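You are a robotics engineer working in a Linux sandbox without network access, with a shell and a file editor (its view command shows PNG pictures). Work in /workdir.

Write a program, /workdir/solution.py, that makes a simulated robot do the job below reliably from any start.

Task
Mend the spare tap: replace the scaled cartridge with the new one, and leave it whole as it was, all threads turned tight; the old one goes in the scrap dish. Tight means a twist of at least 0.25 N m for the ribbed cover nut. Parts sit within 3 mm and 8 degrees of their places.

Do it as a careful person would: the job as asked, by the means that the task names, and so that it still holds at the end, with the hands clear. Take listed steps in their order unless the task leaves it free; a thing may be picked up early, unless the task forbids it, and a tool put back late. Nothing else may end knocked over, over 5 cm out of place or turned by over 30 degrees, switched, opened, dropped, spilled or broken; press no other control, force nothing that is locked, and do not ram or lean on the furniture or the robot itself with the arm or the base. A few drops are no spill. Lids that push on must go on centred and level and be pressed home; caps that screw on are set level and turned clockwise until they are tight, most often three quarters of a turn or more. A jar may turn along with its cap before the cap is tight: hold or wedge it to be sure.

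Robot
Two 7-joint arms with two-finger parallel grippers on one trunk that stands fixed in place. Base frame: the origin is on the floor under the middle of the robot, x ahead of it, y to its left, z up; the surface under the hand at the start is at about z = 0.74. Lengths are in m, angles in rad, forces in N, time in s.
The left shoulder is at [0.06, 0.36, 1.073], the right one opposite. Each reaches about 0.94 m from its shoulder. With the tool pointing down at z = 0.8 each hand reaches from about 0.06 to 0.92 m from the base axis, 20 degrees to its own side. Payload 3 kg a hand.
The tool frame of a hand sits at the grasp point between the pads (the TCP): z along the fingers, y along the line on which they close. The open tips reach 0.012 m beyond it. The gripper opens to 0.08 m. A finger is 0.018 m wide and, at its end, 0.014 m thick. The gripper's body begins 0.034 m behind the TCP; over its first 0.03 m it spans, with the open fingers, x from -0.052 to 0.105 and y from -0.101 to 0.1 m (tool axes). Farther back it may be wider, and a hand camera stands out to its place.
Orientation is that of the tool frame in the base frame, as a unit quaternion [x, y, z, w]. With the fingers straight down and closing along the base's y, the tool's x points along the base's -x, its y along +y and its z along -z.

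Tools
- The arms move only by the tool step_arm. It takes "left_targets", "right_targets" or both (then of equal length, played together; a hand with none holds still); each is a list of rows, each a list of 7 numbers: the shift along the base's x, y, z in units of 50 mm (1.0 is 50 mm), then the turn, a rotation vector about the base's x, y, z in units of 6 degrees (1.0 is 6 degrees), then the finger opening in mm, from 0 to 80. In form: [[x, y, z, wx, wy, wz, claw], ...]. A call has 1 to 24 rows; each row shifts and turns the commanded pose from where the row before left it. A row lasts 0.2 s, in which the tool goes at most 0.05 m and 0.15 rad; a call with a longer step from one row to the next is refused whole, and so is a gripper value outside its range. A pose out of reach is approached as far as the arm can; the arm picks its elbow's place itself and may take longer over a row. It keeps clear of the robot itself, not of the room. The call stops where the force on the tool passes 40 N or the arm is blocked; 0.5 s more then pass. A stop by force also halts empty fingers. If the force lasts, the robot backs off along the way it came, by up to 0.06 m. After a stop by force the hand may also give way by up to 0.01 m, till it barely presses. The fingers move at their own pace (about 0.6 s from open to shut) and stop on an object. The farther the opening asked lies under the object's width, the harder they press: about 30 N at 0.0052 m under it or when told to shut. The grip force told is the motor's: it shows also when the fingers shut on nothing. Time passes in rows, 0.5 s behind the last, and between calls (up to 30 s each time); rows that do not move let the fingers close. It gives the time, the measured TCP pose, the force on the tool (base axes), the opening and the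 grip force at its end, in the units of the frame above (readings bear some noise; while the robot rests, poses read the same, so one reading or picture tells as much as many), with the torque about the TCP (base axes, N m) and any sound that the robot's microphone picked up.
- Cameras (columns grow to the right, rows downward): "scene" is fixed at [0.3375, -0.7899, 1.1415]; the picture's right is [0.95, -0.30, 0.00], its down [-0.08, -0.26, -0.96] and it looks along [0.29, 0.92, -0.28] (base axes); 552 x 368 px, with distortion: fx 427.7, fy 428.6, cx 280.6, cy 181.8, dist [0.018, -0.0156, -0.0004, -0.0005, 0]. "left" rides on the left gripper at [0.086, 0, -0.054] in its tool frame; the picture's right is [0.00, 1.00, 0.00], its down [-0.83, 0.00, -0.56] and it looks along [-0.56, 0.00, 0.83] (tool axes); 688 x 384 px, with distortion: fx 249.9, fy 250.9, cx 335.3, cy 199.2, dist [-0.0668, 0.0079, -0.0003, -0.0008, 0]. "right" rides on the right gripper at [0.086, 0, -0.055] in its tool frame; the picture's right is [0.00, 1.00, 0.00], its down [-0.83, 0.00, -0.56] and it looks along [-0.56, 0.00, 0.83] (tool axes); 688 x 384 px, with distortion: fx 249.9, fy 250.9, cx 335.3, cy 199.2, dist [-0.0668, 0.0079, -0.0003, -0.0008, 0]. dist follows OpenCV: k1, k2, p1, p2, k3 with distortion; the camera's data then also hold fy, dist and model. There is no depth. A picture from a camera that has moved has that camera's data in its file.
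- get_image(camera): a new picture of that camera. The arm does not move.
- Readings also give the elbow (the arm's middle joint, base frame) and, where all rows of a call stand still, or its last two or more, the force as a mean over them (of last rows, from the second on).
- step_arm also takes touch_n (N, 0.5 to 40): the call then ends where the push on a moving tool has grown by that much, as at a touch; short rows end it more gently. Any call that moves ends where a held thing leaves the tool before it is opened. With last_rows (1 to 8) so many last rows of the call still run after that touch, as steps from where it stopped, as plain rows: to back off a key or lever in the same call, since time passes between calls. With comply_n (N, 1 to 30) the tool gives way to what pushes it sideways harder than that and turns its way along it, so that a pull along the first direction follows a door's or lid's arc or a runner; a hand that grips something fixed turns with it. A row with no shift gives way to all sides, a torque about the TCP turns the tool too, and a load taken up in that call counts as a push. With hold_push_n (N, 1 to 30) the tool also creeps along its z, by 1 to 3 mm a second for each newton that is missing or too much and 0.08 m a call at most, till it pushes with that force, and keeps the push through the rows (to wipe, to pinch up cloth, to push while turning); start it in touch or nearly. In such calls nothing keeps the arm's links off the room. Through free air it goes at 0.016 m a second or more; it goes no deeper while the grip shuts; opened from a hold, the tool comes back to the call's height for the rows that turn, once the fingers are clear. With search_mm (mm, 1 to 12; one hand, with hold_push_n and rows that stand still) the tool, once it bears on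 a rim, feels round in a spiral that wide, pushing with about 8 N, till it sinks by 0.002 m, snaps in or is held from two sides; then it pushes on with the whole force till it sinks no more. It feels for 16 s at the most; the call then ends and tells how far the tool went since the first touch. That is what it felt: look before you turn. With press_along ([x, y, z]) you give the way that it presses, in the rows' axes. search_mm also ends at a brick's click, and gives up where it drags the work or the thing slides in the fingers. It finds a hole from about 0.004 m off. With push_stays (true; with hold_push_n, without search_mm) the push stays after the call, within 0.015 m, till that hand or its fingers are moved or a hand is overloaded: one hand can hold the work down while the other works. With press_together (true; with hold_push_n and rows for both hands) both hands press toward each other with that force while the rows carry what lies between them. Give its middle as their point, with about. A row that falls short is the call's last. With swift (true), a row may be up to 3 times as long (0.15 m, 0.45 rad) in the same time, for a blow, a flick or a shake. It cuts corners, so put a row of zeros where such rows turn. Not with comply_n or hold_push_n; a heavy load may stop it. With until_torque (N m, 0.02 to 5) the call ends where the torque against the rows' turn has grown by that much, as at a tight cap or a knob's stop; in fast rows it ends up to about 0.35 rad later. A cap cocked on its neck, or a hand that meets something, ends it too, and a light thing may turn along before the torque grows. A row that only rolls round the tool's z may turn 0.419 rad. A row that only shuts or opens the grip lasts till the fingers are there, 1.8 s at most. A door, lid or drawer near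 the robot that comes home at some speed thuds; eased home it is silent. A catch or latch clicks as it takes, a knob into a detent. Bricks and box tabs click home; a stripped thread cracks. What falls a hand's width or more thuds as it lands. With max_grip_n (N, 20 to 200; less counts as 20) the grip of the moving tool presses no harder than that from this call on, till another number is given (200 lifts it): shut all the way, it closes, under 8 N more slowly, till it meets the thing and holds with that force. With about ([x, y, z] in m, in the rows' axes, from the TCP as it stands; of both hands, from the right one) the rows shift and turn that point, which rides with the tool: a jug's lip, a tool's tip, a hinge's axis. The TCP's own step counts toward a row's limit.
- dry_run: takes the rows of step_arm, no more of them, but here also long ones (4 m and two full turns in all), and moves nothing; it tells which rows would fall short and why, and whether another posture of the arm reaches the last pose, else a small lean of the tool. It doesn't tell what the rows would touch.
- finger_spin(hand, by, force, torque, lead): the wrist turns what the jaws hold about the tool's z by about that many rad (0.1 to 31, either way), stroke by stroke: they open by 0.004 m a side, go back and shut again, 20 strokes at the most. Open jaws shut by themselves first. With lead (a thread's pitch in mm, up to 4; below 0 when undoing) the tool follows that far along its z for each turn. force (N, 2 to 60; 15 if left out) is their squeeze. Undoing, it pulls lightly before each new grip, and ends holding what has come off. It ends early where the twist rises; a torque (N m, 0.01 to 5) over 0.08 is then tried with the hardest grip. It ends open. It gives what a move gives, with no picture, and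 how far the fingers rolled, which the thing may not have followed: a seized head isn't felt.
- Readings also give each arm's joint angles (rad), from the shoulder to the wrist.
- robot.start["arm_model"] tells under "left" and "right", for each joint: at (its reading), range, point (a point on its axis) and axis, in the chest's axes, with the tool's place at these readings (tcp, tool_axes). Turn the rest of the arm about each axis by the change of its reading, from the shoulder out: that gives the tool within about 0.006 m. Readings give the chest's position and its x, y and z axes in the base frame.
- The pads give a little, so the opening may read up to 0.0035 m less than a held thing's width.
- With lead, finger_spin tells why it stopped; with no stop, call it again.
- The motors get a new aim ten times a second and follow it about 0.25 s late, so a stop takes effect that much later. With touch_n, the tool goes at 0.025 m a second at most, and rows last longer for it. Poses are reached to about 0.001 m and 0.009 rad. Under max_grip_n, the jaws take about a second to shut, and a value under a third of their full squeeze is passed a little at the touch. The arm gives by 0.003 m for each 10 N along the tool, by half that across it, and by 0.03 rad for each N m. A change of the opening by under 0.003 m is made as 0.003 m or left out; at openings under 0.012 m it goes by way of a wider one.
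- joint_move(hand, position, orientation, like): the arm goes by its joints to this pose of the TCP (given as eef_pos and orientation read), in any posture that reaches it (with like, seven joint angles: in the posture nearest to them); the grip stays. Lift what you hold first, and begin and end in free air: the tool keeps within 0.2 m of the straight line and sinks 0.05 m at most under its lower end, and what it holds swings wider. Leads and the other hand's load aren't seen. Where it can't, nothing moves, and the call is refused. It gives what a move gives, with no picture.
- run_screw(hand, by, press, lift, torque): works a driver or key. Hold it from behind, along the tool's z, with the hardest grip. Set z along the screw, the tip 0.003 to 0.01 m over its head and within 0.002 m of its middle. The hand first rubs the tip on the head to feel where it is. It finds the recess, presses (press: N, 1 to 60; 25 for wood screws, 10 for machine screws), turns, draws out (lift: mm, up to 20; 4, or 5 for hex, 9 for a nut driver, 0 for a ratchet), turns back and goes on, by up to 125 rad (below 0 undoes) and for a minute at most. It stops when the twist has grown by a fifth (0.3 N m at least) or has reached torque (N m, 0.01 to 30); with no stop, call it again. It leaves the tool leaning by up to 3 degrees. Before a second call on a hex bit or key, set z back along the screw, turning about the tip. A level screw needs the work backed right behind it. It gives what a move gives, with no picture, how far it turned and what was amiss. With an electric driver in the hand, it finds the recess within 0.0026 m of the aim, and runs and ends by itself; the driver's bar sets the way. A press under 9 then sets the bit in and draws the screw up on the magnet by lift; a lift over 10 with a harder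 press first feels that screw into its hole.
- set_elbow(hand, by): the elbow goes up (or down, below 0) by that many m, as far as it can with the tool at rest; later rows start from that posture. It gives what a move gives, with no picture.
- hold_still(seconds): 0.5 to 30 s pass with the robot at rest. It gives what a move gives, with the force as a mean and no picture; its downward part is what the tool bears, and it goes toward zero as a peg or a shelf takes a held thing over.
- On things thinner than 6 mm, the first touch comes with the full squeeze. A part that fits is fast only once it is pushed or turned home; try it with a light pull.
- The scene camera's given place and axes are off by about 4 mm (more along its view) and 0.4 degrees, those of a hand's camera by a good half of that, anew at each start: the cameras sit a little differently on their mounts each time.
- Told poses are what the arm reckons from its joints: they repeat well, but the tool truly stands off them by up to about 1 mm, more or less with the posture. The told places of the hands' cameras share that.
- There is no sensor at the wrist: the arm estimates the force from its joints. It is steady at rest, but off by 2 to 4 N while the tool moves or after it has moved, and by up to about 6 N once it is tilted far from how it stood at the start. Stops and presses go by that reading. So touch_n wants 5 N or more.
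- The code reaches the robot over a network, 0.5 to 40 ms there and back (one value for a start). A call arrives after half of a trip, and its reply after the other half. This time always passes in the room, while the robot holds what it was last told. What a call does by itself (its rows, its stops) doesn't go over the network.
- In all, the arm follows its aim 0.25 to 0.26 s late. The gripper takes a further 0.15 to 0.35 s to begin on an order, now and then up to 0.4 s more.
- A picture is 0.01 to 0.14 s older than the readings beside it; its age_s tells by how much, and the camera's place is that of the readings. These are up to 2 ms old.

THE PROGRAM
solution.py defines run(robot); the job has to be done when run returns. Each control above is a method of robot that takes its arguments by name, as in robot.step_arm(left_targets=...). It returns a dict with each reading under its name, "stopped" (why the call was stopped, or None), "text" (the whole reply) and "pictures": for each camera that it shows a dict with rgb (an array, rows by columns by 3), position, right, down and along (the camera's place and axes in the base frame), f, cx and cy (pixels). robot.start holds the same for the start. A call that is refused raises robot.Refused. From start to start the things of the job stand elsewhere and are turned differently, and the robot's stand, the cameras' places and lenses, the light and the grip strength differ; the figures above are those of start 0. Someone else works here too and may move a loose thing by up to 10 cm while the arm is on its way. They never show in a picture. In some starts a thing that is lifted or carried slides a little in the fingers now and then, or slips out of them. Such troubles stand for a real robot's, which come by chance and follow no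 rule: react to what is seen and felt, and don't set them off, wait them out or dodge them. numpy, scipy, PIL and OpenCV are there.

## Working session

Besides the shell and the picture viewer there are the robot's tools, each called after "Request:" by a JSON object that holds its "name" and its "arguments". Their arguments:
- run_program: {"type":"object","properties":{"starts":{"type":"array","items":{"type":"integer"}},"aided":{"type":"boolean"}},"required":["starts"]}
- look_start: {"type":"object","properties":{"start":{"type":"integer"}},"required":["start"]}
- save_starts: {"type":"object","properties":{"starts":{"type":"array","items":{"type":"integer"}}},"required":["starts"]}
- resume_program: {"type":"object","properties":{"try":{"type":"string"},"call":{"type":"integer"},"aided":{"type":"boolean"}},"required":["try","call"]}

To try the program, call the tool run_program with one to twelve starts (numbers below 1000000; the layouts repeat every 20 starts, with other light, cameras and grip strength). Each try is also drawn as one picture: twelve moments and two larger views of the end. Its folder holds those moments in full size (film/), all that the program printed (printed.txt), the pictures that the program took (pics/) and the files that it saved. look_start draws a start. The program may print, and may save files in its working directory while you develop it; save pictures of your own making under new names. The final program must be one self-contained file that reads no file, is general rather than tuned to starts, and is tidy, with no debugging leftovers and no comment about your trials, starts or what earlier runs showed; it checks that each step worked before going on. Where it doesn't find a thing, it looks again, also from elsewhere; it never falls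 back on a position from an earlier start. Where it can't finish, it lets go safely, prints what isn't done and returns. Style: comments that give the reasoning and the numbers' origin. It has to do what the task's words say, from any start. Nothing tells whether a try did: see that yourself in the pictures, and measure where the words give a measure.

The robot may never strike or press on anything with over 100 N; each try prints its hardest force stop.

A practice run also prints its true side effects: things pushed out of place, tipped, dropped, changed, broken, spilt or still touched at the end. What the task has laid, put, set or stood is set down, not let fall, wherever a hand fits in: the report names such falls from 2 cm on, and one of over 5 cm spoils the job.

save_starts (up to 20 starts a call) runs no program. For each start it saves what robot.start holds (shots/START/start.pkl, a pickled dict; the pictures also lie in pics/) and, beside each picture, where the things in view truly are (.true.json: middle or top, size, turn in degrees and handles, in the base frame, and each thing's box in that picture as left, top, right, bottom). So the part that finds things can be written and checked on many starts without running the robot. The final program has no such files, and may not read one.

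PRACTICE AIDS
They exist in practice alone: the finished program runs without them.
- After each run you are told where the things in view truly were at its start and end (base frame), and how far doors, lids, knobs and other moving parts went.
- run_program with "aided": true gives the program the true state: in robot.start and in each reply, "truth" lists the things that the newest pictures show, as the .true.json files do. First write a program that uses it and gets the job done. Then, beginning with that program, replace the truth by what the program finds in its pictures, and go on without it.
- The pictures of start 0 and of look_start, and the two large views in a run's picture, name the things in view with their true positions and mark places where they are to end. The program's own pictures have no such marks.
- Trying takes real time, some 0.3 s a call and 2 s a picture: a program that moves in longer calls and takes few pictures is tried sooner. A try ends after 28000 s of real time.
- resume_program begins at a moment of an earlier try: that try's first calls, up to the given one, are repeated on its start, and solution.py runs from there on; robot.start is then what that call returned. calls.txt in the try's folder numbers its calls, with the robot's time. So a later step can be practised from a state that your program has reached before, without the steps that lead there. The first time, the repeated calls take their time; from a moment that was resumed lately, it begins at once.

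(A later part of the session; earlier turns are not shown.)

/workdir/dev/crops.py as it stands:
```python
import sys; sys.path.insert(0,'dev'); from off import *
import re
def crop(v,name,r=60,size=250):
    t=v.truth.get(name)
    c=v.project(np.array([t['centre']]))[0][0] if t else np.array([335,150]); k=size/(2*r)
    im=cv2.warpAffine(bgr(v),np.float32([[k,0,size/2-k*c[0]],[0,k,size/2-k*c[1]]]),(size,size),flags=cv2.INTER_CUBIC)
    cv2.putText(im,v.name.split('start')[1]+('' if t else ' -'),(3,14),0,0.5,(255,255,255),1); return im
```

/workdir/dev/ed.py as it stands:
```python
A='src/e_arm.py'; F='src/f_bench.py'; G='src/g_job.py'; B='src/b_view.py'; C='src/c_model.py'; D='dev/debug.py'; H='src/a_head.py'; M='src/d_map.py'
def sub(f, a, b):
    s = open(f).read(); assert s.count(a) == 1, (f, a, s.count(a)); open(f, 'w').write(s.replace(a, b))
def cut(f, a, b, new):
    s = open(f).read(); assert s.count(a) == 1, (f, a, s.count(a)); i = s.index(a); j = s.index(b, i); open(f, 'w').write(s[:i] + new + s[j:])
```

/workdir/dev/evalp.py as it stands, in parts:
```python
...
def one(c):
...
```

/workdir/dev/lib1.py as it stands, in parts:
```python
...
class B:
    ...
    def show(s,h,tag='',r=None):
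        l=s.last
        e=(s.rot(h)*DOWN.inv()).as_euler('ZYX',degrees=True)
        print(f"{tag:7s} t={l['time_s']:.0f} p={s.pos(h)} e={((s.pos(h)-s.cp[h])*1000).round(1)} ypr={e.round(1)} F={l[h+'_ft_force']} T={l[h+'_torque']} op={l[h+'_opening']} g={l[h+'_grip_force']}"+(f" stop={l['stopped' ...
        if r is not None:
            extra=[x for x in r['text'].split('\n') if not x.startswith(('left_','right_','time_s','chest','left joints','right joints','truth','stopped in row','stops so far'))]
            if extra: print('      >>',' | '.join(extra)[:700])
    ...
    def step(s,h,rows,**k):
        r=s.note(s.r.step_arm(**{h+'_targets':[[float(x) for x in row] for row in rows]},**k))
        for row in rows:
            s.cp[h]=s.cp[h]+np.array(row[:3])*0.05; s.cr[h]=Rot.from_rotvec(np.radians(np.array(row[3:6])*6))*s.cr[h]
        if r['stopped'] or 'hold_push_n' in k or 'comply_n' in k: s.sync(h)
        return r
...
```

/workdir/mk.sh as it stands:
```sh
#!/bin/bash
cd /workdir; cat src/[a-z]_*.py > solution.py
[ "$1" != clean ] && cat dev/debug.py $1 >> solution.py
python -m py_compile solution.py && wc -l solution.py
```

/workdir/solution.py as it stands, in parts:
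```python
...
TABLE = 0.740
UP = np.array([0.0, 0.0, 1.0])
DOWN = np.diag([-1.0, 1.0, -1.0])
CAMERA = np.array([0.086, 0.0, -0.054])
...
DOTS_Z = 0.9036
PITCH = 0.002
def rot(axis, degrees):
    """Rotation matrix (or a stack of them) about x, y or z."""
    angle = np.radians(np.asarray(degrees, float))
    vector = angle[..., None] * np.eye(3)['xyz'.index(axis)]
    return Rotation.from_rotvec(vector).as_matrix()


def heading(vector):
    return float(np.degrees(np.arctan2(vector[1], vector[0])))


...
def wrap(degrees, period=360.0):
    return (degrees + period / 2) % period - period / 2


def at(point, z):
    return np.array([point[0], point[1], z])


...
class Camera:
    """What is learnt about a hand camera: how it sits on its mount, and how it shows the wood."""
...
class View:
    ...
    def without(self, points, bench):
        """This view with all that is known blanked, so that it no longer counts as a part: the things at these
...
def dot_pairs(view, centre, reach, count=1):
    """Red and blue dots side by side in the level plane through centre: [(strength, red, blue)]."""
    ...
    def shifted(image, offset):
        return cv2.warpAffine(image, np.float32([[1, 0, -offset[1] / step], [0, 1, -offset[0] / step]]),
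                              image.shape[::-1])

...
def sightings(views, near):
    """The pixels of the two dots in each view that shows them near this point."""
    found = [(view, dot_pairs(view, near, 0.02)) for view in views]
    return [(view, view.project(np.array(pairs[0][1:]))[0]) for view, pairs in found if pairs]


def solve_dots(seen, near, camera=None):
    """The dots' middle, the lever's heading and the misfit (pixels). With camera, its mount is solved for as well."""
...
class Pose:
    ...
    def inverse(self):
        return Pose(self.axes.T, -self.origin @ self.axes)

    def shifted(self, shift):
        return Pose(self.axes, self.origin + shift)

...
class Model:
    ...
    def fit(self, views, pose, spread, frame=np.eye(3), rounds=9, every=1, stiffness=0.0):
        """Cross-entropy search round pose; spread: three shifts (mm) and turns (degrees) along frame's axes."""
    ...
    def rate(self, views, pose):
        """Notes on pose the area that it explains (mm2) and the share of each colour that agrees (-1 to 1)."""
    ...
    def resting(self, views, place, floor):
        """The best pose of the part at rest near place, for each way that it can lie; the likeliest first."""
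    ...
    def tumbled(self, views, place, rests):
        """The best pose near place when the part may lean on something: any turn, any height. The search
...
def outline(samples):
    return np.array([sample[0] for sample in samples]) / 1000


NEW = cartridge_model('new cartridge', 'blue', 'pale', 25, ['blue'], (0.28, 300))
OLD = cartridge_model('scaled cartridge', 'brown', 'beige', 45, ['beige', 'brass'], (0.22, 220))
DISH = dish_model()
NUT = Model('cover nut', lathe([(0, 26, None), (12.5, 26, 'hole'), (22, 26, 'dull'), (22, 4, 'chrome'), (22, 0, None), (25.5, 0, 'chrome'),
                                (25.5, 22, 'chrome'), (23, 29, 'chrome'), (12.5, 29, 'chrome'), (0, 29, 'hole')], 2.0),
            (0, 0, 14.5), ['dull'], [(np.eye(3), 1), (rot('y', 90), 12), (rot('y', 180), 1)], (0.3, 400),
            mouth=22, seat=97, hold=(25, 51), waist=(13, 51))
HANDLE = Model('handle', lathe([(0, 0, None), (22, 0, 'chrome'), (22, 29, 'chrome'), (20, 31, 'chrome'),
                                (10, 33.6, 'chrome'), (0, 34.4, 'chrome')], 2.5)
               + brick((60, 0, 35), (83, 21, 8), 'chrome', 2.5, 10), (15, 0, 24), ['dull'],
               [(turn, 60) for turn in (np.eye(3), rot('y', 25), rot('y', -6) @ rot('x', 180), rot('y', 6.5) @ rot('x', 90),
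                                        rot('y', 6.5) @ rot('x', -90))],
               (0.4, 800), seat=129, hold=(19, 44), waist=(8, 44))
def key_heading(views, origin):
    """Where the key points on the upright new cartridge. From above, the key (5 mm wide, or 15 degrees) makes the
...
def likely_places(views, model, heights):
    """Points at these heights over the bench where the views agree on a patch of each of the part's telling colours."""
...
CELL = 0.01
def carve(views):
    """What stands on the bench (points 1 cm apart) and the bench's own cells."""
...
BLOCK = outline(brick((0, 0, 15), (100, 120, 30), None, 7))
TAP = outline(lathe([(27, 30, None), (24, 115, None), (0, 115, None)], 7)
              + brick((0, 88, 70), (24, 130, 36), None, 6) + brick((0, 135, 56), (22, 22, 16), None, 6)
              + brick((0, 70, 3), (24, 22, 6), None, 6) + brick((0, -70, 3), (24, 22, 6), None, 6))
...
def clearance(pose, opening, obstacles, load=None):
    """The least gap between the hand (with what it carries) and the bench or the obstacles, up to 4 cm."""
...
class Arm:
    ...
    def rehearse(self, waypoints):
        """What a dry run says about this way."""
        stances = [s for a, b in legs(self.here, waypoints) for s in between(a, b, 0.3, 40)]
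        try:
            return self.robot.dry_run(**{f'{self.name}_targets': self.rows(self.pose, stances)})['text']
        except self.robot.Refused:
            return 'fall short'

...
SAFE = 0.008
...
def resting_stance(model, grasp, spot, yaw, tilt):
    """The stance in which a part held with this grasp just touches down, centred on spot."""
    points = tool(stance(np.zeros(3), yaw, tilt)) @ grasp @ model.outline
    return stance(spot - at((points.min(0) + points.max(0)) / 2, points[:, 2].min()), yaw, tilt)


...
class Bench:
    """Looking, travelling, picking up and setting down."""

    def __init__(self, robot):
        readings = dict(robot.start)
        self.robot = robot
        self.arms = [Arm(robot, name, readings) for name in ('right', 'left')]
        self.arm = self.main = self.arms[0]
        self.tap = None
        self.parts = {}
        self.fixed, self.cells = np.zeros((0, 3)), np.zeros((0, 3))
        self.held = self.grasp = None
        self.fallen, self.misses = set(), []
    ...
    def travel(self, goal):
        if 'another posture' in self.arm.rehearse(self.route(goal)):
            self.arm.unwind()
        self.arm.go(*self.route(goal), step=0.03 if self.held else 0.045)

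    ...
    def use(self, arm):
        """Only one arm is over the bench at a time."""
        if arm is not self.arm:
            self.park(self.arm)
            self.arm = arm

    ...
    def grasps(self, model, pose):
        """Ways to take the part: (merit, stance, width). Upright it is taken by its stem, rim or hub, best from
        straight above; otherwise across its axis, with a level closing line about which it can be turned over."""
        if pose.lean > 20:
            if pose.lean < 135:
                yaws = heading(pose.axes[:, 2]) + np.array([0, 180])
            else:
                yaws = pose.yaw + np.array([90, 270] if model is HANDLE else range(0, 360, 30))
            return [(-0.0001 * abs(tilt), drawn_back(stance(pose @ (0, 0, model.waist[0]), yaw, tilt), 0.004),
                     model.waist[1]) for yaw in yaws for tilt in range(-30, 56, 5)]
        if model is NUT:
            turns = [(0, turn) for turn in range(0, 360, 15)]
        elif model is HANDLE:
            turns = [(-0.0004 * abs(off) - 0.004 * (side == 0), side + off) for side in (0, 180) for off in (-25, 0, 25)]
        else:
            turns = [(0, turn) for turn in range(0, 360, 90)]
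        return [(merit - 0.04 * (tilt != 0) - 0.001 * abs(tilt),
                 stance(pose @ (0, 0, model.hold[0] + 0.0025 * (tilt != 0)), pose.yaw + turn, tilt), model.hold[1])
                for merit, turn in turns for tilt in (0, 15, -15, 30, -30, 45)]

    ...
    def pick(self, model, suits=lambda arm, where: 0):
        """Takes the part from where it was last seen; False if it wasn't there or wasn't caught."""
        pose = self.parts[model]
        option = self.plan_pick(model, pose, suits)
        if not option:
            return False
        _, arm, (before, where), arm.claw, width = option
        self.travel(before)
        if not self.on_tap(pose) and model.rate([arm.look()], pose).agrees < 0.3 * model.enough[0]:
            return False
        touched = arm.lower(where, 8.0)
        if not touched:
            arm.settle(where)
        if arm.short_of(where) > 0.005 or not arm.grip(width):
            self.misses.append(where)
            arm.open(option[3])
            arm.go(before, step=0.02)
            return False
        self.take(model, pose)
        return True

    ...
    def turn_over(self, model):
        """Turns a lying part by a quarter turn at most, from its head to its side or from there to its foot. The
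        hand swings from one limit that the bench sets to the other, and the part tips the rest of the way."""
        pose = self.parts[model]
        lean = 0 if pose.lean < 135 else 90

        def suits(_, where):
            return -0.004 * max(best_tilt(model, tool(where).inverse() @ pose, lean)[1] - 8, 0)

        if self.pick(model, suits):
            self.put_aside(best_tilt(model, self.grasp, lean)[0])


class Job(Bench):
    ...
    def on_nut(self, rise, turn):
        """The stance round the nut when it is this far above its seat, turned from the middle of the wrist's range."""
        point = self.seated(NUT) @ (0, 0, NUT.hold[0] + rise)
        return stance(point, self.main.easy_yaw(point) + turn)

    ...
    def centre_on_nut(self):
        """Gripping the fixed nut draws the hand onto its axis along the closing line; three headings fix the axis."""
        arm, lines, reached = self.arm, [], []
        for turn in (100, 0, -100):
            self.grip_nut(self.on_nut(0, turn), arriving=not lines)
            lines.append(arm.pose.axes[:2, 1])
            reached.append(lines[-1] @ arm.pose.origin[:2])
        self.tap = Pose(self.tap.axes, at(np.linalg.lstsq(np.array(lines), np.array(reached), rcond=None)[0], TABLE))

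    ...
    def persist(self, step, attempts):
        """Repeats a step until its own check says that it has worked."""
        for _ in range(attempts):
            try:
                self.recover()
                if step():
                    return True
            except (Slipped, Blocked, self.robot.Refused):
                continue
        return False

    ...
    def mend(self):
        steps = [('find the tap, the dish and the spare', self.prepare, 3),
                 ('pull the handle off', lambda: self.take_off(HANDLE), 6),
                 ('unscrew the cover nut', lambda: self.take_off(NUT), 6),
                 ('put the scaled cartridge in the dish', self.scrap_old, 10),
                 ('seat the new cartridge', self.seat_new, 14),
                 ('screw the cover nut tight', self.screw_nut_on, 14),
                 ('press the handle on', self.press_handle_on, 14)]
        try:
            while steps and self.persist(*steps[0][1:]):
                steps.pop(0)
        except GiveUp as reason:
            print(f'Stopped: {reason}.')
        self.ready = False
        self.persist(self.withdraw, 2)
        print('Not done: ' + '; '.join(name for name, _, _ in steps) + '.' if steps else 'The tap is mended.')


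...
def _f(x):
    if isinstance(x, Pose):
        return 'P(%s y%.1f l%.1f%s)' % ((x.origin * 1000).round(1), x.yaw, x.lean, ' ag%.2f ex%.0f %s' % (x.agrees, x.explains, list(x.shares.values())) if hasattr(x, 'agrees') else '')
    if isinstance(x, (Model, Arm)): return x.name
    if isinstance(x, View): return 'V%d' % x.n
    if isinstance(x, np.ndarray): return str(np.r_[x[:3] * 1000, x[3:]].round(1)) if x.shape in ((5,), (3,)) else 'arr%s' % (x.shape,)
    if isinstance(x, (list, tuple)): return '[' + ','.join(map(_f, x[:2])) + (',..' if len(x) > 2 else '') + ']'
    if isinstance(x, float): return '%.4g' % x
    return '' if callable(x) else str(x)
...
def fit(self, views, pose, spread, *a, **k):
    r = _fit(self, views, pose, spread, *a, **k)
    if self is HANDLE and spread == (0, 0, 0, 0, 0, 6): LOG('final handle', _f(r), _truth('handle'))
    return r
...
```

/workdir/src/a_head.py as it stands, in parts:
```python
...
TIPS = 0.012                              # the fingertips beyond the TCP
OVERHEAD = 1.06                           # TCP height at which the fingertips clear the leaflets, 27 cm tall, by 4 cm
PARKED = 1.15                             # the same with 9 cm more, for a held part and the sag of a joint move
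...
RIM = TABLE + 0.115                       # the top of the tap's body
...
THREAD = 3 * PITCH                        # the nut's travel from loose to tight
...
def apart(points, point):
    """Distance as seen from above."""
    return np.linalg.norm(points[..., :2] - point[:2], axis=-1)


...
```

```bash
cd /workdir && cat > src/e_arm.py <<'EOF'


# ---------------------------------------------------------------- an arm

class Slipped(Exception):
    """The part has left the fingers."""


class Blocked(Exception):
    """The hand met something or didn't get where it was sent."""


class Missing(Exception):
    """A part is nowhere to be seen."""


def stance(point, yaw, tilt=0.0):
    """A hand pose as five numbers: the TCP, the heading, and the lean about the closing line (above 0: camera up).
    The heading isn't wrapped, so it also tells how far the wrist is wound."""
    return np.array([*point, yaw, tilt], float)


def tool(where):
    return Pose(rot('z', where[3]) @ rot('y', where[4]) @ DOWN, where[:3])


def as_stance(pose, near):
    """The stance of a tool pose, with the heading that is nearest to near."""
    yaw = near + wrap(heading(pose.axes[:, 1]) - 90 - near)
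    lean = rot('z', -yaw) @ pose.axes @ DOWN
    return stance(pose.origin, yaw, np.degrees(np.arctan2(lean[0, 2], lean[2, 2])))


def raised(where, by):
    return where + (0, 0, by, 0, 0)


def drawn_back(where, by):
    return where - (*(by * tool(where).axes[:, 2]), 0, 0)


def legs(start, waypoints):
    """The straight pieces of a way, without those that lead nowhere."""
    pairs = list(zip([start, *waypoints], waypoints))
    return [(a, b) for a, b in pairs if abs(b - a).max() > 1e-6] or pairs[-1:]


def between(start, goal, step, turn):
    """Stances from after start up to goal, at most step metres and turn degrees apart."""
    change = goal - start
    count = int(np.ceil(max(np.linalg.norm(change[:3]) / step, np.hypot(*change[3:]) / turn, 1e-6)))
    return [start + change * (k + 1) / count for k in range(count)]


class Arm:
    """One arm. Both share the newest readings."""

    def __init__(self, robot, name, readings):
        self.robot, self.name, self.readings = robot, name, readings
        self.side = 1 if name == 'left' else -1
        self.shoulder = np.array([0.06, 0.36 * self.side, 1.073])
        self.camera = Camera()
        self.claw = min(self.opening * 1000, 80)  # the opening asked for, in mm
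        self.width = None                         # the opening on the part that is held
        self.aim = self.pose                      # the pose last commanded
        self.heard = ''
        self.posture = list(self.reading('joint angles'))

    def reading(self, name):
        return self.readings[f'{self.name}_{name}']

    @property
    def pose(self):
        return Pose(Rotation.from_quat(self.reading('orientation')).as_matrix(), self.reading('eef_pos'))

    @property
    def opening(self):
        return self.reading('opening')

    @property
    def height(self):
        return self.reading('eef_pos')[2]

    @property
    def here(self):
        """The present stance. The wrist's two rolling joints tell which full turn the heading is in."""
        joints = self.reading('joint angles')
        wrist = self.side * np.degrees(joints[6] + joints[4] * np.cos(joints[5]))
        return as_stance(self.pose, heading(self.pose.origin - self.shoulder) + wrist)

    def short_of(self, where):
        return np.linalg.norm(self.pose.origin - where[:3])

    def easy_yaw(self, point):
        """The heading at which the last joint is in the middle of its range (-209 to 119 degrees)."""
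        return heading(point[:3] - self.shoulder) - 45 * self.side

    def stance_for(self, pose):
        return as_stance(pose, self.easy_yaw(pose.origin))

    def strain(self, where):
        """Below 1 where the arm should reach this stance; the lower, the easier. By the arm's model the last joint
        turns 164 degrees either way, and the wrist, 0.207 m behind the TCP, gets 0.23 to 0.8 m from the shoulder."""
        span = np.linalg.norm(drawn_back(where, 0.207)[:3] - self.shoulder)
        return max(abs(where[3] - self.easy_yaw(where)) / 150, (span - 0.5) / 0.3, (0.5 - span) / 0.27)

    def rows(self, start, stances):
        """Rows for step_arm, in its units of 50 mm and 6 degrees."""
        rows = []
        for pose in map(tool, stances):
            turn = Rotation.from_matrix(pose.axes @ start.axes.T).as_rotvec(degrees=True)
            rows.append([float(x) for x in (*(pose.origin - start.origin) / 0.05, *turn / 6, self.claw)])
            start = pose
        return rows

    def rehearse(self, waypoints):
        """What a dry run says about this way, in steps so long that a way there and back fits into 24 rows."""
        stances = [s for a, b in legs(self.here, waypoints) for s in between(a, b, 0.3, 40)]
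        try:
            return self.robot.dry_run(**{f'{self.name}_targets': self.rows(self.pose, stances)})['text']
        except self.robot.Refused:
            return 'fall short'

    def note(self, reply):
        """Takes in a reply. Fingers that have closed by more than the pads give (3.5 mm) have lost their part."""
        self.readings.update(reply)
        self.heard += ''.join(line for line in reply['text'].split('\n') if line.startswith('heard'))
        if self.width and self.opening < self.width - 0.004:
            self.width = None
            raise Slipped()
        return reply

    def play(self, rows, **options):
        """Runs rows, 24 a call; tells why they were stopped, or None."""
        for first in range(0, len(rows), 24):
            reply = self.note(self.robot.step_arm(**{f'{self.name}_targets': rows[first:first + 24]}, **options))
            if reply['stopped'] or 'hold_push_n' in options:
                self.aim = self.pose
                return reply['stopped']
        return None

    def move(self, *waypoints, step=0.04, pressing=False, **options):
        """Goes through waypoints, 7.5 degrees a row at most (8.6 are allowed), and waits a row at each corner so as
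        not to cut it. In free air the way starts from the measured pose, so errors don't add up; while pressing it
        starts from the last aim, so the push is kept."""
        start = self.aim if pressing else self.pose
        stances = [s for a, b in legs(as_stance(start, self.here[3]), waypoints)
                   for s in between(a, b, step, 7.5) + [b]]
        self.aim = tool(waypoints[-1])
        return self.play(self.rows(start, stances[:-1]), **options)

    def go(self, *waypoints, **options):
        """A move that must arrive. One that starts from a push falls short by the arm's give and is made good."""
        stopped = self.move(*waypoints, **options)
        if not stopped and self.short_of(waypoints[-1]) > 0.004:
            stopped = self.move(waypoints[-1], **options)
        if stopped or self.short_of(waypoints[-1]) > 0.01:
            raise Blocked()

    def settle(self, where, **options):
        """Goes there and trims what the arm is off, to half a millimetre: the fits leave 1.5 mm of play."""
        self.go(where, **options)
        for _ in range(3):
            off = self.here - where
            if np.linalg.norm(off[:3]) < 0.0005 and np.hypot(*off[3:]) < 0.5:
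                break
            self.go(where)

    def lower(self, where, push=6.0):
        """Goes towards where at 1 cm a second, so that the lag of 0.25 s adds only 5 N to a touch; tells whether
        there was one. The push is just above the error of the force's estimate."""
        return bool(self.move(where, step=0.002, touch_n=push))

    def stand(self, count=1, **options):
        return self.play([[0.0] * 6 + [self.claw]] * count, **options)

    def turn(self, degrees, **options):
        """Turns about the vertical, 2 degrees a row, and waits for the arm to follow."""
        count = int(np.ceil(abs(degrees) / 2))
        self.aim = Pose(rot('z', degrees) @ self.aim.axes, self.aim.origin)
        self.play([[0.0] * 5 + [degrees / count / 6, self.claw]] * count + [[0.0] * 6 + [self.claw]] * 3, **options)

    def unwind(self):
        """Rises clear of everything and goes by the joints into the posture that the arm began with."""
        here = self.here
        self.move(raised(here, PARKED - here[2]))
        goal = tool(stance(at(here, PARKED), self.easy_yaw(here)))
        self.note(self.robot.joint_move(hand=self.name, position=goal.origin.tolist(), like=self.posture,
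                                        orientation=Rotation.from_matrix(goal.axes).as_quat().tolist()))

    def open(self, millimetres):
        self.claw, self.width = float(min(millimetres, 80)), None
        self.stand()

    def grip(self, width):
        """Shuts the fingers; tells whether they hold something of this width (the pads give up to 3.5 mm, and a
        rib or a key adds 3)."""
        self.claw = 0.0
        self.stand()
        self.width = self.opening if -0.004 < self.opening - width < 0.005 else None
        return self.width is not None

    def look(self):
        reply = self.note(self.robot.get_image(camera=self.name))
        return View(reply['pictures'][self.name], self.camera, self.pose, self.opening)
EOF
cat > src/f_bench.py <<'EOF'


# ---------------------------------------------------------------- work on the bench

def looking_at(point, yaw, tilt, distance):
    """The stance that shows point above the fingers: 23 degrees off the tool's axis, where the camera's is at 34."""
    axes = tool(stance(point, yaw, tilt)).axes
    return stance(point - axes @ (distance * rot('y', -23) @ UP + CAMERA), yaw, tilt)


def resting_stance(model, grasp, spot, yaw, tilt):
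    """The stance in which a part held with this grasp just touches down, centred on spot."""
    points = tool(stance(np.zeros(3), yaw, tilt)) @ grasp @ model.outline
    return stance(spot - at((points.min(0) + points.max(0)) / 2, points[:, 2].min()), yaw, tilt)


def best_tilt(model, grasp, lean):
    """The hand's tilt that brings the held part nearest to this lean without the hand meeting the bench, and the
    lean that is then missing. The camera sets the limit on one side and the gripper's body on the other."""
    spot, nothing = TABLE * UP, np.zeros((0, 3))
    for miss, tilt in sorted((abs((tool(stance(spot, 0, t)) @ grasp).lean - lean), t) for t in range(-33, 61, 3)):
        if clearance(tool(resting_stance(model, grasp, spot, 0, tilt)), 0.06, nothing) >= SAFE:
            return tilt, miss
    return 0, 180


class Bench:
    """Looking, travelling, picking up and setting down.

    Plans are ranked by a merit in metres of clearance: what else matters is priced by the clearance that it is worth.
    """

    def __init__(self, robot):
        readings = dict(robot.start)
        self.robot = robot
        self.arms = [Arm(robot, name, readings) for name in ('right', 'left')]
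        self.arm = self.main = self.arms[0]         # the arm over the bench, and the one that works on the tap
        self.tap = None                             # on the bench under the tap's axis, with x along the lever
        self.parts = {}                             # each loose thing's last known pose, unless held or dropped
        self.fixed = self.cells = np.zeros((0, 3))  # all else that stands there, and the bench itself
        self.held = self.grasp = None               # the part in the fingers, and its pose in the tool frame
        self.fallen = set()                         # parts that have slipped and may lie any way
        self.misses = []                            # stances from which a part wasn't caught

    # ------------------------------------------------------------ where things are

    def seated(self, model):
        return self.tap.shifted(model.seat * UP)

    def entry(self, model):
        """The height at which a part's foot is level with what it goes into or over: the rim, or the stem's top."""
        return RIM if model in (NEW, OLD) else TABLE + NEW.seat + NEW.top

    def on_tap(self, pose):
        return apart(pose.origin, self.tap.origin) < 0.015 and pose.origin[2] > TABLE + 0.06 and pose.upright

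    def in_dish(self, point):
        """Whether point is over the dish's flat bottom, 90 by 66 mm."""
        return DISH in self.parts and (abs((self.parts[DISH].inverse() @ point)[:2]) < (0.045, 0.033)).all()

    def floor(self, point):
        """The height of what a thing there rests on: the tap, its block, the dish's bottom or the bench."""
        if apart(point, self.tap.origin) < 0.024:
            return RIM
        if (abs((self.tap.inverse() @ point)[:2]) < (0.05, 0.06)).all():
            return TABLE + 0.03
        return TABLE + 0.004 * self.in_dish(point)

    def obstacles(self, but=None, fixtures=(BLOCK, TAP)):
        points = [pose @ model.outline for model, pose in self.parts.items() if model is not but]
        return np.vstack([self.fixed, *points] + [self.tap @ shape for shape in fixtures if self.tap])

    # ------------------------------------------------------------ travelling

    def gap(self, stances, obstacles, claw, grasp=None):
        """The least clearance over these stances; with grasp, that of the held part too."""
        load = None
        if grasp:
            points = grasp @ self.held.outline
            load = (points.min(0), points.max(0))
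        return min(clearance(tool(where), claw / 1000, obstacles, load) for where in stances)

    def route(self, goal):
        """Up, across and down: across at the least height that keeps 2 cm from everything, so that a part that
        slips doesn't fall far. A hand that leans by over 25 degrees comes upright for the crossing, since leaning
        and turning at once can wind the wrist up against its stops."""
        start, obstacles = self.arm.here, self.obstacles()
        for height in itertools.count(max(start[2], goal[2]), 0.015):
            up, over = (raised(end, height - end[2]) for end in (start, goal))
            across = [up, *(stance(end[:3], end[3], end[4] * (abs(end[4]) < 26)) for end in (up, over)), over]
            stances = [s for a, b in legs(up, across) for s in between(a, b, 0.025, 12)]
            if height > OVERHEAD + 0.05 or self.gap(stances, obstacles, self.arm.claw, self.grasp) >= 0.02:
                return across + [goal]

    def travel(self, goal):
        """Goes there by the route, at two thirds of the speed while carrying."""
        route = self.route(goal)
        if 'another posture' in self.arm.rehearse(route):
            self.arm.unwind()
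            route = self.route(goal)
        self.arm.go(*route, step=0.03 if self.held else 0.045)

    def park(self, arm):
        """Up and out to the arm's own side, where the other one never comes."""
        here = arm.here
        arm.go(raised(here, max(OVERHEAD - here[2], 0)), stance((0.35, 0.50 * arm.side, PARKED), 0), step=0.045)

    def use(self, arm):
        """Only one arm is over the bench at a time."""
        if arm is not self.arm:
            self.park(self.arm)
            self.arm = arm

    def choose(self, options):
        """Of (merit, arm, stances, ...), the best whose stances that arm really reaches and gets back from."""
        options = [option for option in options if max(map(option[1].strain, option[2])) < 1]
        for option in sorted(options, key=lambda o: 0.01 * max(map(o[1].strain, o[2])) - o[0])[:20]:
            self.use(option[1])
            there = self.route(option[2][0])
            if 'fall short' not in self.arm.rehearse(there + option[2][1:] + there[:1:-1]):
                return option
        return None

    # ------------------------------------------------------------ looking

    def survey(self, shift=0.0):
        """Eight views from overhead, each arm over its own half of the bench: two from its near edge and two from
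        its middle, so that little stays hidden. The second time round they are all shifted a little."""
        views = []
        for arm in sorted(self.arms, key=lambda arm: arm is self.main):
            self.use(arm)
            inner, outer = (0.15, 0.40) if arm.side > 0 else (-0.05, -0.28)
            for x, y, yaw in ((0.38, outer, 0), (0.42, inner, 0), (0.64, inner, 150), (0.66, outer, 170)):
                self.travel(stance((x - shift, y + shift, OVERHEAD), -yaw * arm.side, 15))
                views.append(arm.look())
        return views

    def views_of(self, point):
        """Two close views: one from straight above (a tilt of 23), or as nearly as can be, and one slanting from
        at least 22 degrees away. An open line of sight counts most, then the arm whose camera has been set right."""
        obstacles, views, taken = self.obstacles(), [], []
        screens = obstacles[apart(obstacles, point) > 0.035]
        # Room is left for a part that may lie on the tap unknown.
        obstacles = np.vstack([obstacles, self.seated(NEW).shifted(0.035 * UP) @ NEW.outline])
        for tilts in ((23, 8, 38), (-7, 8)):
            options = []
            for arm, turn, tilt, span in itertools.product(self.arms, range(-120, 121, 30), tilts, (0.19, 0.24, 0.3)):
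                where = looking_at(point, arm.easy_yaw(point) + turn, tilt, span)
                line = (tool(where) @ CAMERA - point) / span
                if any(line @ other > 0.93 for other in taken) or arm.strain(where) > 1:
                    continue
                along = np.clip((screens - point) @ line, 0, span)
                open_view = min(np.linalg.norm(screens - point - along[:, None] * line, axis=1).min(), 0.035)
                if self.gap([where, raised(where, 0.05)], obstacles, arm.claw) > 0.02:
                    merit = (2 * open_view - 0.1 * span - 0.0007 * abs(tilt - tilts[0]) + 0.03 * (arm is self.main)
                             - 0.00005 * abs(where[3] - arm.here[3]))
                    options.append((merit, arm, [where], line))
            option = self.choose(options)
            if option:
                self.travel(option[2][0])
                views.append(self.arm.look())
                taken.append(option[3])
        return views

    def candidates(self, views, model, near=None):
        """Poses that the part may have in these views, the likeliest first. Near a given place means within 20 cm,
        twice what someone else may have moved it."""
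        known = self.obstacles(but=DISH, fixtures=[] if model in (NEW, OLD) else [TAP])
        bench, heights = cKDTree(self.cells), (0.02, 0.04, 0.06) if model in self.fallen else (0.02,)
        views = [view.without(known, bench) for view in views]
        places = [place for place in likely_places(views, model, heights)
                  if bench.query(at(place, TABLE))[0] < 0.025 and apart(place, self.tap.origin) < 0.5
                  and (near is None or apart(place, near) < 0.2)]
        places = places[:8] if near is None else places[:5] + [near]
        rests = [model.resting(views, place, self.floor(place)) for place in places]
        poses = [found[0] for found in rests]
        if model in self.fallen:
            # A free pose always fits a little better than one at rest, so it has to win by 15 %.
            starts = list(zip(places[:3], rests)) + [(at(self.tap.origin, RIM + 0.02), [])]
            least = 1.15 * max([pose.explains for pose in poses] + [0])
            poses += [pose for pose in (model.tumbled(views, place, found) for place, found in starts)
                      if pose.explains > least and (pose @ model.outline)[:, 2].min() > TABLE - 0.006]
        return sorted((pose for pose in poses if pose.explains > 0.4 * model.enough[1]), key=lambda p: -p.explains)

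    def inspect(self, model, place):
        """Looks closely at a place; the part's pose if it is there or near. A part over 25 mm from the middle of
        the views is looked at anew."""
        for _ in range(3):
            views = self.views_of(at(place, self.floor(place) + 0.025))
            poses = self.candidates(views, model, place) if views else []
            if not poses:
                return None
            if apart(poses[0] @ model.middle, place) < 0.025:
                pose = self.refine(views, model, poses[0])
                return pose if pose.agrees >= model.enough[0] and poses[0].explains >= model.enough[1] else None
            place = poses[0] @ model.middle
        return None

    @staticmethod
    def refine(views, model, pose):
        """Fits with all samples. The key gives the new cartridge's heading, the square stem that of the old one,
        and the dots give the handle's axis."""
        if model in (NEW, OLD) and pose.upright:
            pose = model.fit(views, pose, (2, 2, 0, 0, 0, 0))
            if model is NEW:
                pose = Pose(rot('z', key_heading(views, pose.origin)), pose.origin)
            return model.fit(views, pose, (0.7, 0.7, 0, 0, 0, 0 if model is NEW else 25))
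        pose = model.fit(views, pose, (2, 2, 0, 0, 0, 0 if model is NUT and not 20 < pose.lean < 160 else 4))
        if model is HANDLE and pose.upright:
            dots = pose @ (0, 0, HANDLE.top)
            seen = sightings(views, dots)
            if seen:
                pose.origin[:2] = solve_dots(seen, dots)[0][:2]
        return pose

    def feel(self, model, push=0):
        """Lowers the fingertips onto the tap: how far the part stands above its seat. For the nut they are opened
        just wider than the cartridge; where the part is absent they go 8 mm deeper or meet something 6 mm lower.
        With push (N), they then press with that force for 1.6 s."""
        self.use(self.main)
        arm, top = self.arm, self.seated(model) @ (0, 0, model.top + TIPS)
        touching = arm.stance_for(Pose(self.tap.axes @ rot('z', 180) @ DOWN, top))  # the fingers beside the lever
        arm.claw = 39 if model is NUT else 0
        self.travel(raised(touching, 0.045))
        arm.stand()
        arm.lower(raised(touching, -0.008))
        rise = arm.height - touching[2]
        if push:
            arm.stand(8, hold_push_n=push)
        arm.go(raised(arm.here, 0.03), step=0.02)
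        return rise

    def search(self, model, last):
        """A part that was on the tap, or has slipped, is felt for there, since chrome on chrome doesn't show. It
        is then looked for where it last was, or under the hand, and at last all over the bench, twice."""
        place = last @ model.middle if last else self.arm.pose.origin
        if model is not DISH and (not last or self.on_tap(last)):
            rise = self.feel(model)
            if rise > -0.002:
                return self.seated(model).shifted(max(rise, 0) * UP)
        pose = self.inspect(model, place)
        for shift in (0.0, 0.04):
            for guess in [] if pose else self.candidates(self.survey(shift), model)[:3]:
                pose = pose or self.inspect(model, guess @ model.middle)
        return pose

    def find(self, model):
        """Where the part is now. While it is sought, its last pose must not blank it out of the views."""
        last, pose = self.parts.pop(model, None), None
        try:
            pose = self.search(model, last)
        finally:
            if pose or last:
                self.parts[model] = pose or last
        if not pose:
            raise Missing(model.name)
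        return pose

    # ------------------------------------------------------------ picking up

    @staticmethod
    def grasps(model, pose):
        """Ways to take the part: (merit, stance, width). Upright it is taken by its stem, rim or hub, best from
        straight above; otherwise across its axis, with a level closing line about which it can be turned over."""
        if not pose.upright:
            if pose.lean < 135:
                yaws = heading(pose.axes[:, 2]) + np.array([0, 180])
            else:
                yaws = pose.yaw + np.array([90, 270] if model is HANDLE else range(0, 360, 30))
            return [(-0.0001 * abs(tilt), drawn_back(stance(pose @ (0, 0, model.waist[0]), yaw, tilt), 0.004),
                     model.waist[1]) for yaw in yaws for tilt in range(-30, 56, 5)]
        if model is NUT:
            turns = [(0, turn) for turn in range(0, 360, 15)]
        elif model is HANDLE:  # the fingers beside the lever, or up to 25 degrees off that
            turns = [(-0.0004 * abs(off) - 0.004 * (side == 0), side + off)
                     for side in (0, 180) for off in (-25, 0, 25)]
        else:  # the flats of the stem
            turns = [(0, turn) for turn in range(0, 360, 90)]
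        # A slanting grip only serves to move a part out of a tight place; its lower edge needs 2.5 mm more room.
        return [(merit - 0.04 * (tilt != 0) - 0.001 * abs(tilt),
                 stance(pose @ (0, 0, model.hold[0] + 0.0025 * (tilt != 0)), pose.yaw + turn, tilt), model.hold[1])
                for merit, turn in turns for tilt in (0, 15, -15, 30, -30, 45)]

    def plan_pick(self, model, pose, suits):
        """The best grasp by clearance and by suits(arm, stance), with the fingers 22 mm wider than the part, or 10
        where it is tight. The last 7 cm are gone by touch, so there the hand may be a cell into the map, which
        errs on the large side; but that is the last choice. So is a grasp like one that has missed."""
        obstacles, own, options = self.obstacles(but=model), pose @ model.outline, []
        for arm, (merit, where, width) in itertools.product(self.arms, self.grasps(model, pose)):
            where = arm.stance_for(tool(where))
            before = drawn_back(where, 0.07)
            if arm.strain(where) > 1 or not pose.upright and clearance(tool(where), width + 0.012, own) < SAFE:
                continue
            merit += 0.04 * (arm is self.main) + suits(arm, where)
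            merit -= 0.06 * sum((abs(where - miss) < (0.02, 0.02, 0.02, 10, 8)).all() for miss in self.misses)
            for spare in (22, 10):
                claw = min(width * 1000 + spare, 80)
                slow = self.gap([where, drawn_back(where, 0.02), drawn_back(where, 0.045)], obstacles, claw)
                fast = self.gap([before, raised(before, 0.05)], obstacles, claw)
                if fast > SAFE / 2 and slow > -CELL:
                    options.append((merit + 0.0004 * spare + min(slow, fast, 0.025) + 10 * min(slow - SAFE, 0),
                                    arm, [before, where], claw, width))
        return self.choose(options)

    def pick(self, model, suits=lambda arm, where: 0):
        """Takes the part from where it was last seen; False if it wasn't there or wasn't caught."""
        pose = self.parts[model]
        option = self.plan_pick(model, pose, suits)
        if not option:
            return False
        _, arm, (before, where), claw, width = option
        arm.claw = claw
        self.travel(before)
        # It may have been moved while the arm was on its way. The fingers hide some of it, so little is asked.
        if not self.on_tap(pose) and model.rate([arm.look()], pose).agrees < 0.3 * model.enough[0]:
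            return False
        if not arm.lower(where, 8.0):
            arm.settle(where)
        if arm.short_of(where) > 0.005 or not arm.grip(width):
            self.misses.append(where)
            arm.open(claw)
            arm.go(before, step=0.02)
            return False
        self.take(model, pose)
        return True

    def take(self, model, pose):
        """Notes that the fingers hold this part (shutting has drawn it to their middle) and lifts it slowly: off
        the tap until it clears the stem or the rim by 12 mm, off the bench by 15 mm."""
        arm = self.arm
        self.held, self.grasp = model, arm.pose.inverse() @ pose
        self.grasp.origin[1] -= (self.grasp @ (0, 0, model.hold[0] if pose.upright else model.waist[0]))[1]
        self.parts.pop(model, None)
        lift = self.entry(model) - pose.origin[2] + 0.012 if self.on_tap(pose) else 0
        arm.go(raised(arm.here, max(lift, 0.015)), step=0.008)

    # ------------------------------------------------------------ setting down

    def free_spots(self):
        """A dozen bare places (merit, spot), 35 mm apart and in easy reach: the roomy ones near the tap first.
        Room beyond 10 cm, half the hand's width, is of no use."""
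        cells = self.cells[::3]
        room = cKDTree(self.obstacles()[:, :2]).query(cells[:, :2])[0]
        border = np.minimum(cells - self.cells.min(0), self.cells.max(0) - cells)[:, :2].min(1) + 0.02
        merit = np.minimum(np.minimum(room, border), 0.10) - 0.15 * apart(cells, self.tap.origin)
        spots = []
        for k in np.argsort(-merit)[:600]:
            spot = at(cells[k], TABLE)
            if (self.main.strain(stance(spot, self.main.easy_yaw(spot))) < 0.85
                    and all(apart(spot, other) > 0.035 for _, other in spots)):
                spots.append((merit[k], spot))
        return spots[:12]

    def set_down(self, spots, tilt, early=np.inf):
        """Lowers the held part on the best of these spots with the hand at this tilt, and lets go once it touches,
        unless that is more than early metres too high."""
        arm, obstacles, options = self.arm, self.obstacles(), []
        claw, plan = min(arm.width * 1000 + 14, 80), cKDTree(obstacles[:, :2])
        for (merit, spot), turn in itertools.product(spots, range(-135, 136, 15)):
            where = resting_stance(self.held, self.grasp, spot, arm.easy_yaw(spot) + turn, tilt)
            if arm.strain(where) < 0.9:
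                load = (tool(where) @ self.grasp) @ self.held.outline[::3]
                gap = min(self.gap([where, raised(where, 0.04), drawn_back(where, 0.05)], obstacles, claw),
                          plan.query(load[:, :2])[0].min() + 0.005)
                if gap > -CELL / 2:
                    worth = merit + min(gap, 0.03) + 8 * min(gap - SAFE, 0) - 0.0001 * abs(where[3] - arm.here[3])
                    options.append((worth, arm, [raised(where, 0.03), where]))
        option = self.choose(options)
        if not option:
            return False
        above, where = option[2]
        self.travel(above)
        arm.lower(raised(where, -0.015))
        if arm.height > where[2] + early:
            return False
        self.let_go(claw)
        return True

    def let_go(self, claw):
        """Opens to claw (mm) and draws the fingers back clear of the part."""
        arm = self.arm
        self.parts[self.held] = arm.pose @ self.grasp
        self.held = self.grasp = None
        arm.open(claw)
        arm.go(drawn_back(arm.here, 0.06), step=0.02)

    def put_aside(self, tilt=None):
        """Sets the held part down on the bench: with the hand at this tilt if there is room, else as it is held,
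        and failing all that, on whatever is right below."""
        arm, spots = self.arm, self.free_spots()
        if not any(self.set_down(spots, t) for t in (tilt, arm.here[4], 0) if t is not None):
            arm.lower(raised(arm.here, TABLE - arm.height))
            self.let_go(arm.opening * 1000 + 14)

    def turn_over(self, model):
        """Turns a lying part by a quarter turn at most, from its head to its side or from there to its foot. The
        hand swings from one limit that the bench sets to the other; the part tips the last 8 degrees by itself."""
        pose = self.parts[model]
        lean = 0 if pose.lean < 135 else 90

        def suits(_, where):
            return -0.004 * max(best_tilt(model, tool(where).inverse() @ pose, lean)[1] - 8, 0)

        if self.pick(model, suits):
            self.put_aside(best_tilt(model, self.grasp, lean)[0])
EOF
cat > src/g_job.py <<'EOF'


# ---------------------------------------------------------------- the job

SWING = 100                       # a stroke on the nut goes this far either side of the middle of the wrist's range
STROKE = PITCH * 2 * SWING / 360  # what the nut travels in one
TIGHT = 0.35                      # N m: the 0.25 asked for, and 0.1 for the error of the torque's estimate


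class Job(Bench):
    """Each step tells whether its check has shown it to be done; if not, it is called again."""

    def __init__(self, robot):
        super().__init__(robot)
        self.ready = False     # all parts have been found
        self.scrapped = False  # the scaled cartridge has been set down in the dish
        self.zero = None       # what feel gives on the tight nut: the error of this arm's heights at the tap

    # ------------------------------------------------------------ finding things

    def prepare(self):
        """Maps the bench and finds the tap, the dish and the spare before anything is touched."""
        self.tap, self.parts = None, {}
        for arm in self.arms:
            self.park(arm)
        views = self.survey(0.04 if len(self.cells) else 0.0)
        standing, self.cells = carve(views)
        self.fixed = np.zeros((0, 3))
        dots = self.spot_tap(views)
        if dots is None:
            return False
        dishes, spares = self.candidates(views, DISH), self.candidates(views, NEW)
        if not (dishes and spares):
            return False
        # The tap and the spare have shapes of their own, so their blurred shadows are taken out of the map.
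        standing = standing[cKDTree(self.obstacles()[:, :2]).query(standing[:, :2])[0] > 0.03]
        self.parts[DISH], self.fixed = dishes[0], standing
        # One arm does it all, so that its errors cancel: the one with the shorter reach to the farthest place.
        places = [at(pose.origin, TABLE + 0.06) for pose in (self.tap, dishes[0], spares[0])]
        self.main = min(self.arms, key=lambda arm: max(np.linalg.norm(place - arm.shoulder) for place in places))
        if not self.measure_tap(dots):
            return False
        for guess in spares[:3]:
            self.fixed = standing[apart(standing, guess @ NEW.middle) > 0.034]
            pose = self.inspect(NEW, guess @ NEW.middle)
            if pose:
                self.parts[NEW], self.ready = pose, True
                return True
        return False

    def place_tap(self, dots, yaw):
        self.tap = Pose(rot('z', yaw), at(dots, TABLE))
        self.parts.update({model: self.seated(model) for model in (OLD, NUT, HANDLE)})

    def spot_tap(self, views):
        """The pair of dots that most views agree on, anywhere in both arms' reach. Anything at another height,
        like the drawings on the leaflets, falls on a different place in each view."""
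        pairs = [(strength, (red + blue) / 2, heading(red - blue) + 90) for view in views
                 for strength, red, blue in dot_pairs(view, np.array([0.55, 0.0, DOTS_Z]), 0.3, 3)]
        if not pairs:
            return None
        votes = [sum(s for s, p, y in pairs if apart(p, point) < 0.012 and abs(wrap(y - yaw)) < 30)
                 for _, point, yaw in pairs]
        _, dots, yaw = pairs[int(np.argmax(votes))]
        self.place_tap(dots, yaw)
        return dots

    def measure_tap(self, dots):
        """Five close views of the dots, across half a turn of the wrist, part the camera's error from their place."""
        self.use(self.main)
        arm, views = self.arm, []
        for turn, tilt, distance in ((-90, 20, 0.15), (-90, -10, 0.13), (0, 10, 0.13), (90, 25, 0.2), (90, -5, 0.13)):
            self.travel(looking_at(dots, arm.easy_yaw(dots) - turn * arm.side, tilt, distance))
            views.append(arm.look())
        seen = sightings(views, dots)
        if len(seen) < 4:
            return False
        dots, yaw, misfit = solve_dots(seen, dots, arm.camera)
        self.place_tap(dots, yaw)
        return misfit < 1.0

    # ------------------------------------------------------------ taking the tap apart

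    def take_off(self, model):
        """Takes a part off the tap, if it is on it, and sets it aside."""
        if self.on_tap(self.parts[model]):
            if not (self.unscrew() if model is NUT else self.pick(model)):
                self.find(model)
                return False
            self.put_aside()
        return True

    def on_nut(self, rise, turn):
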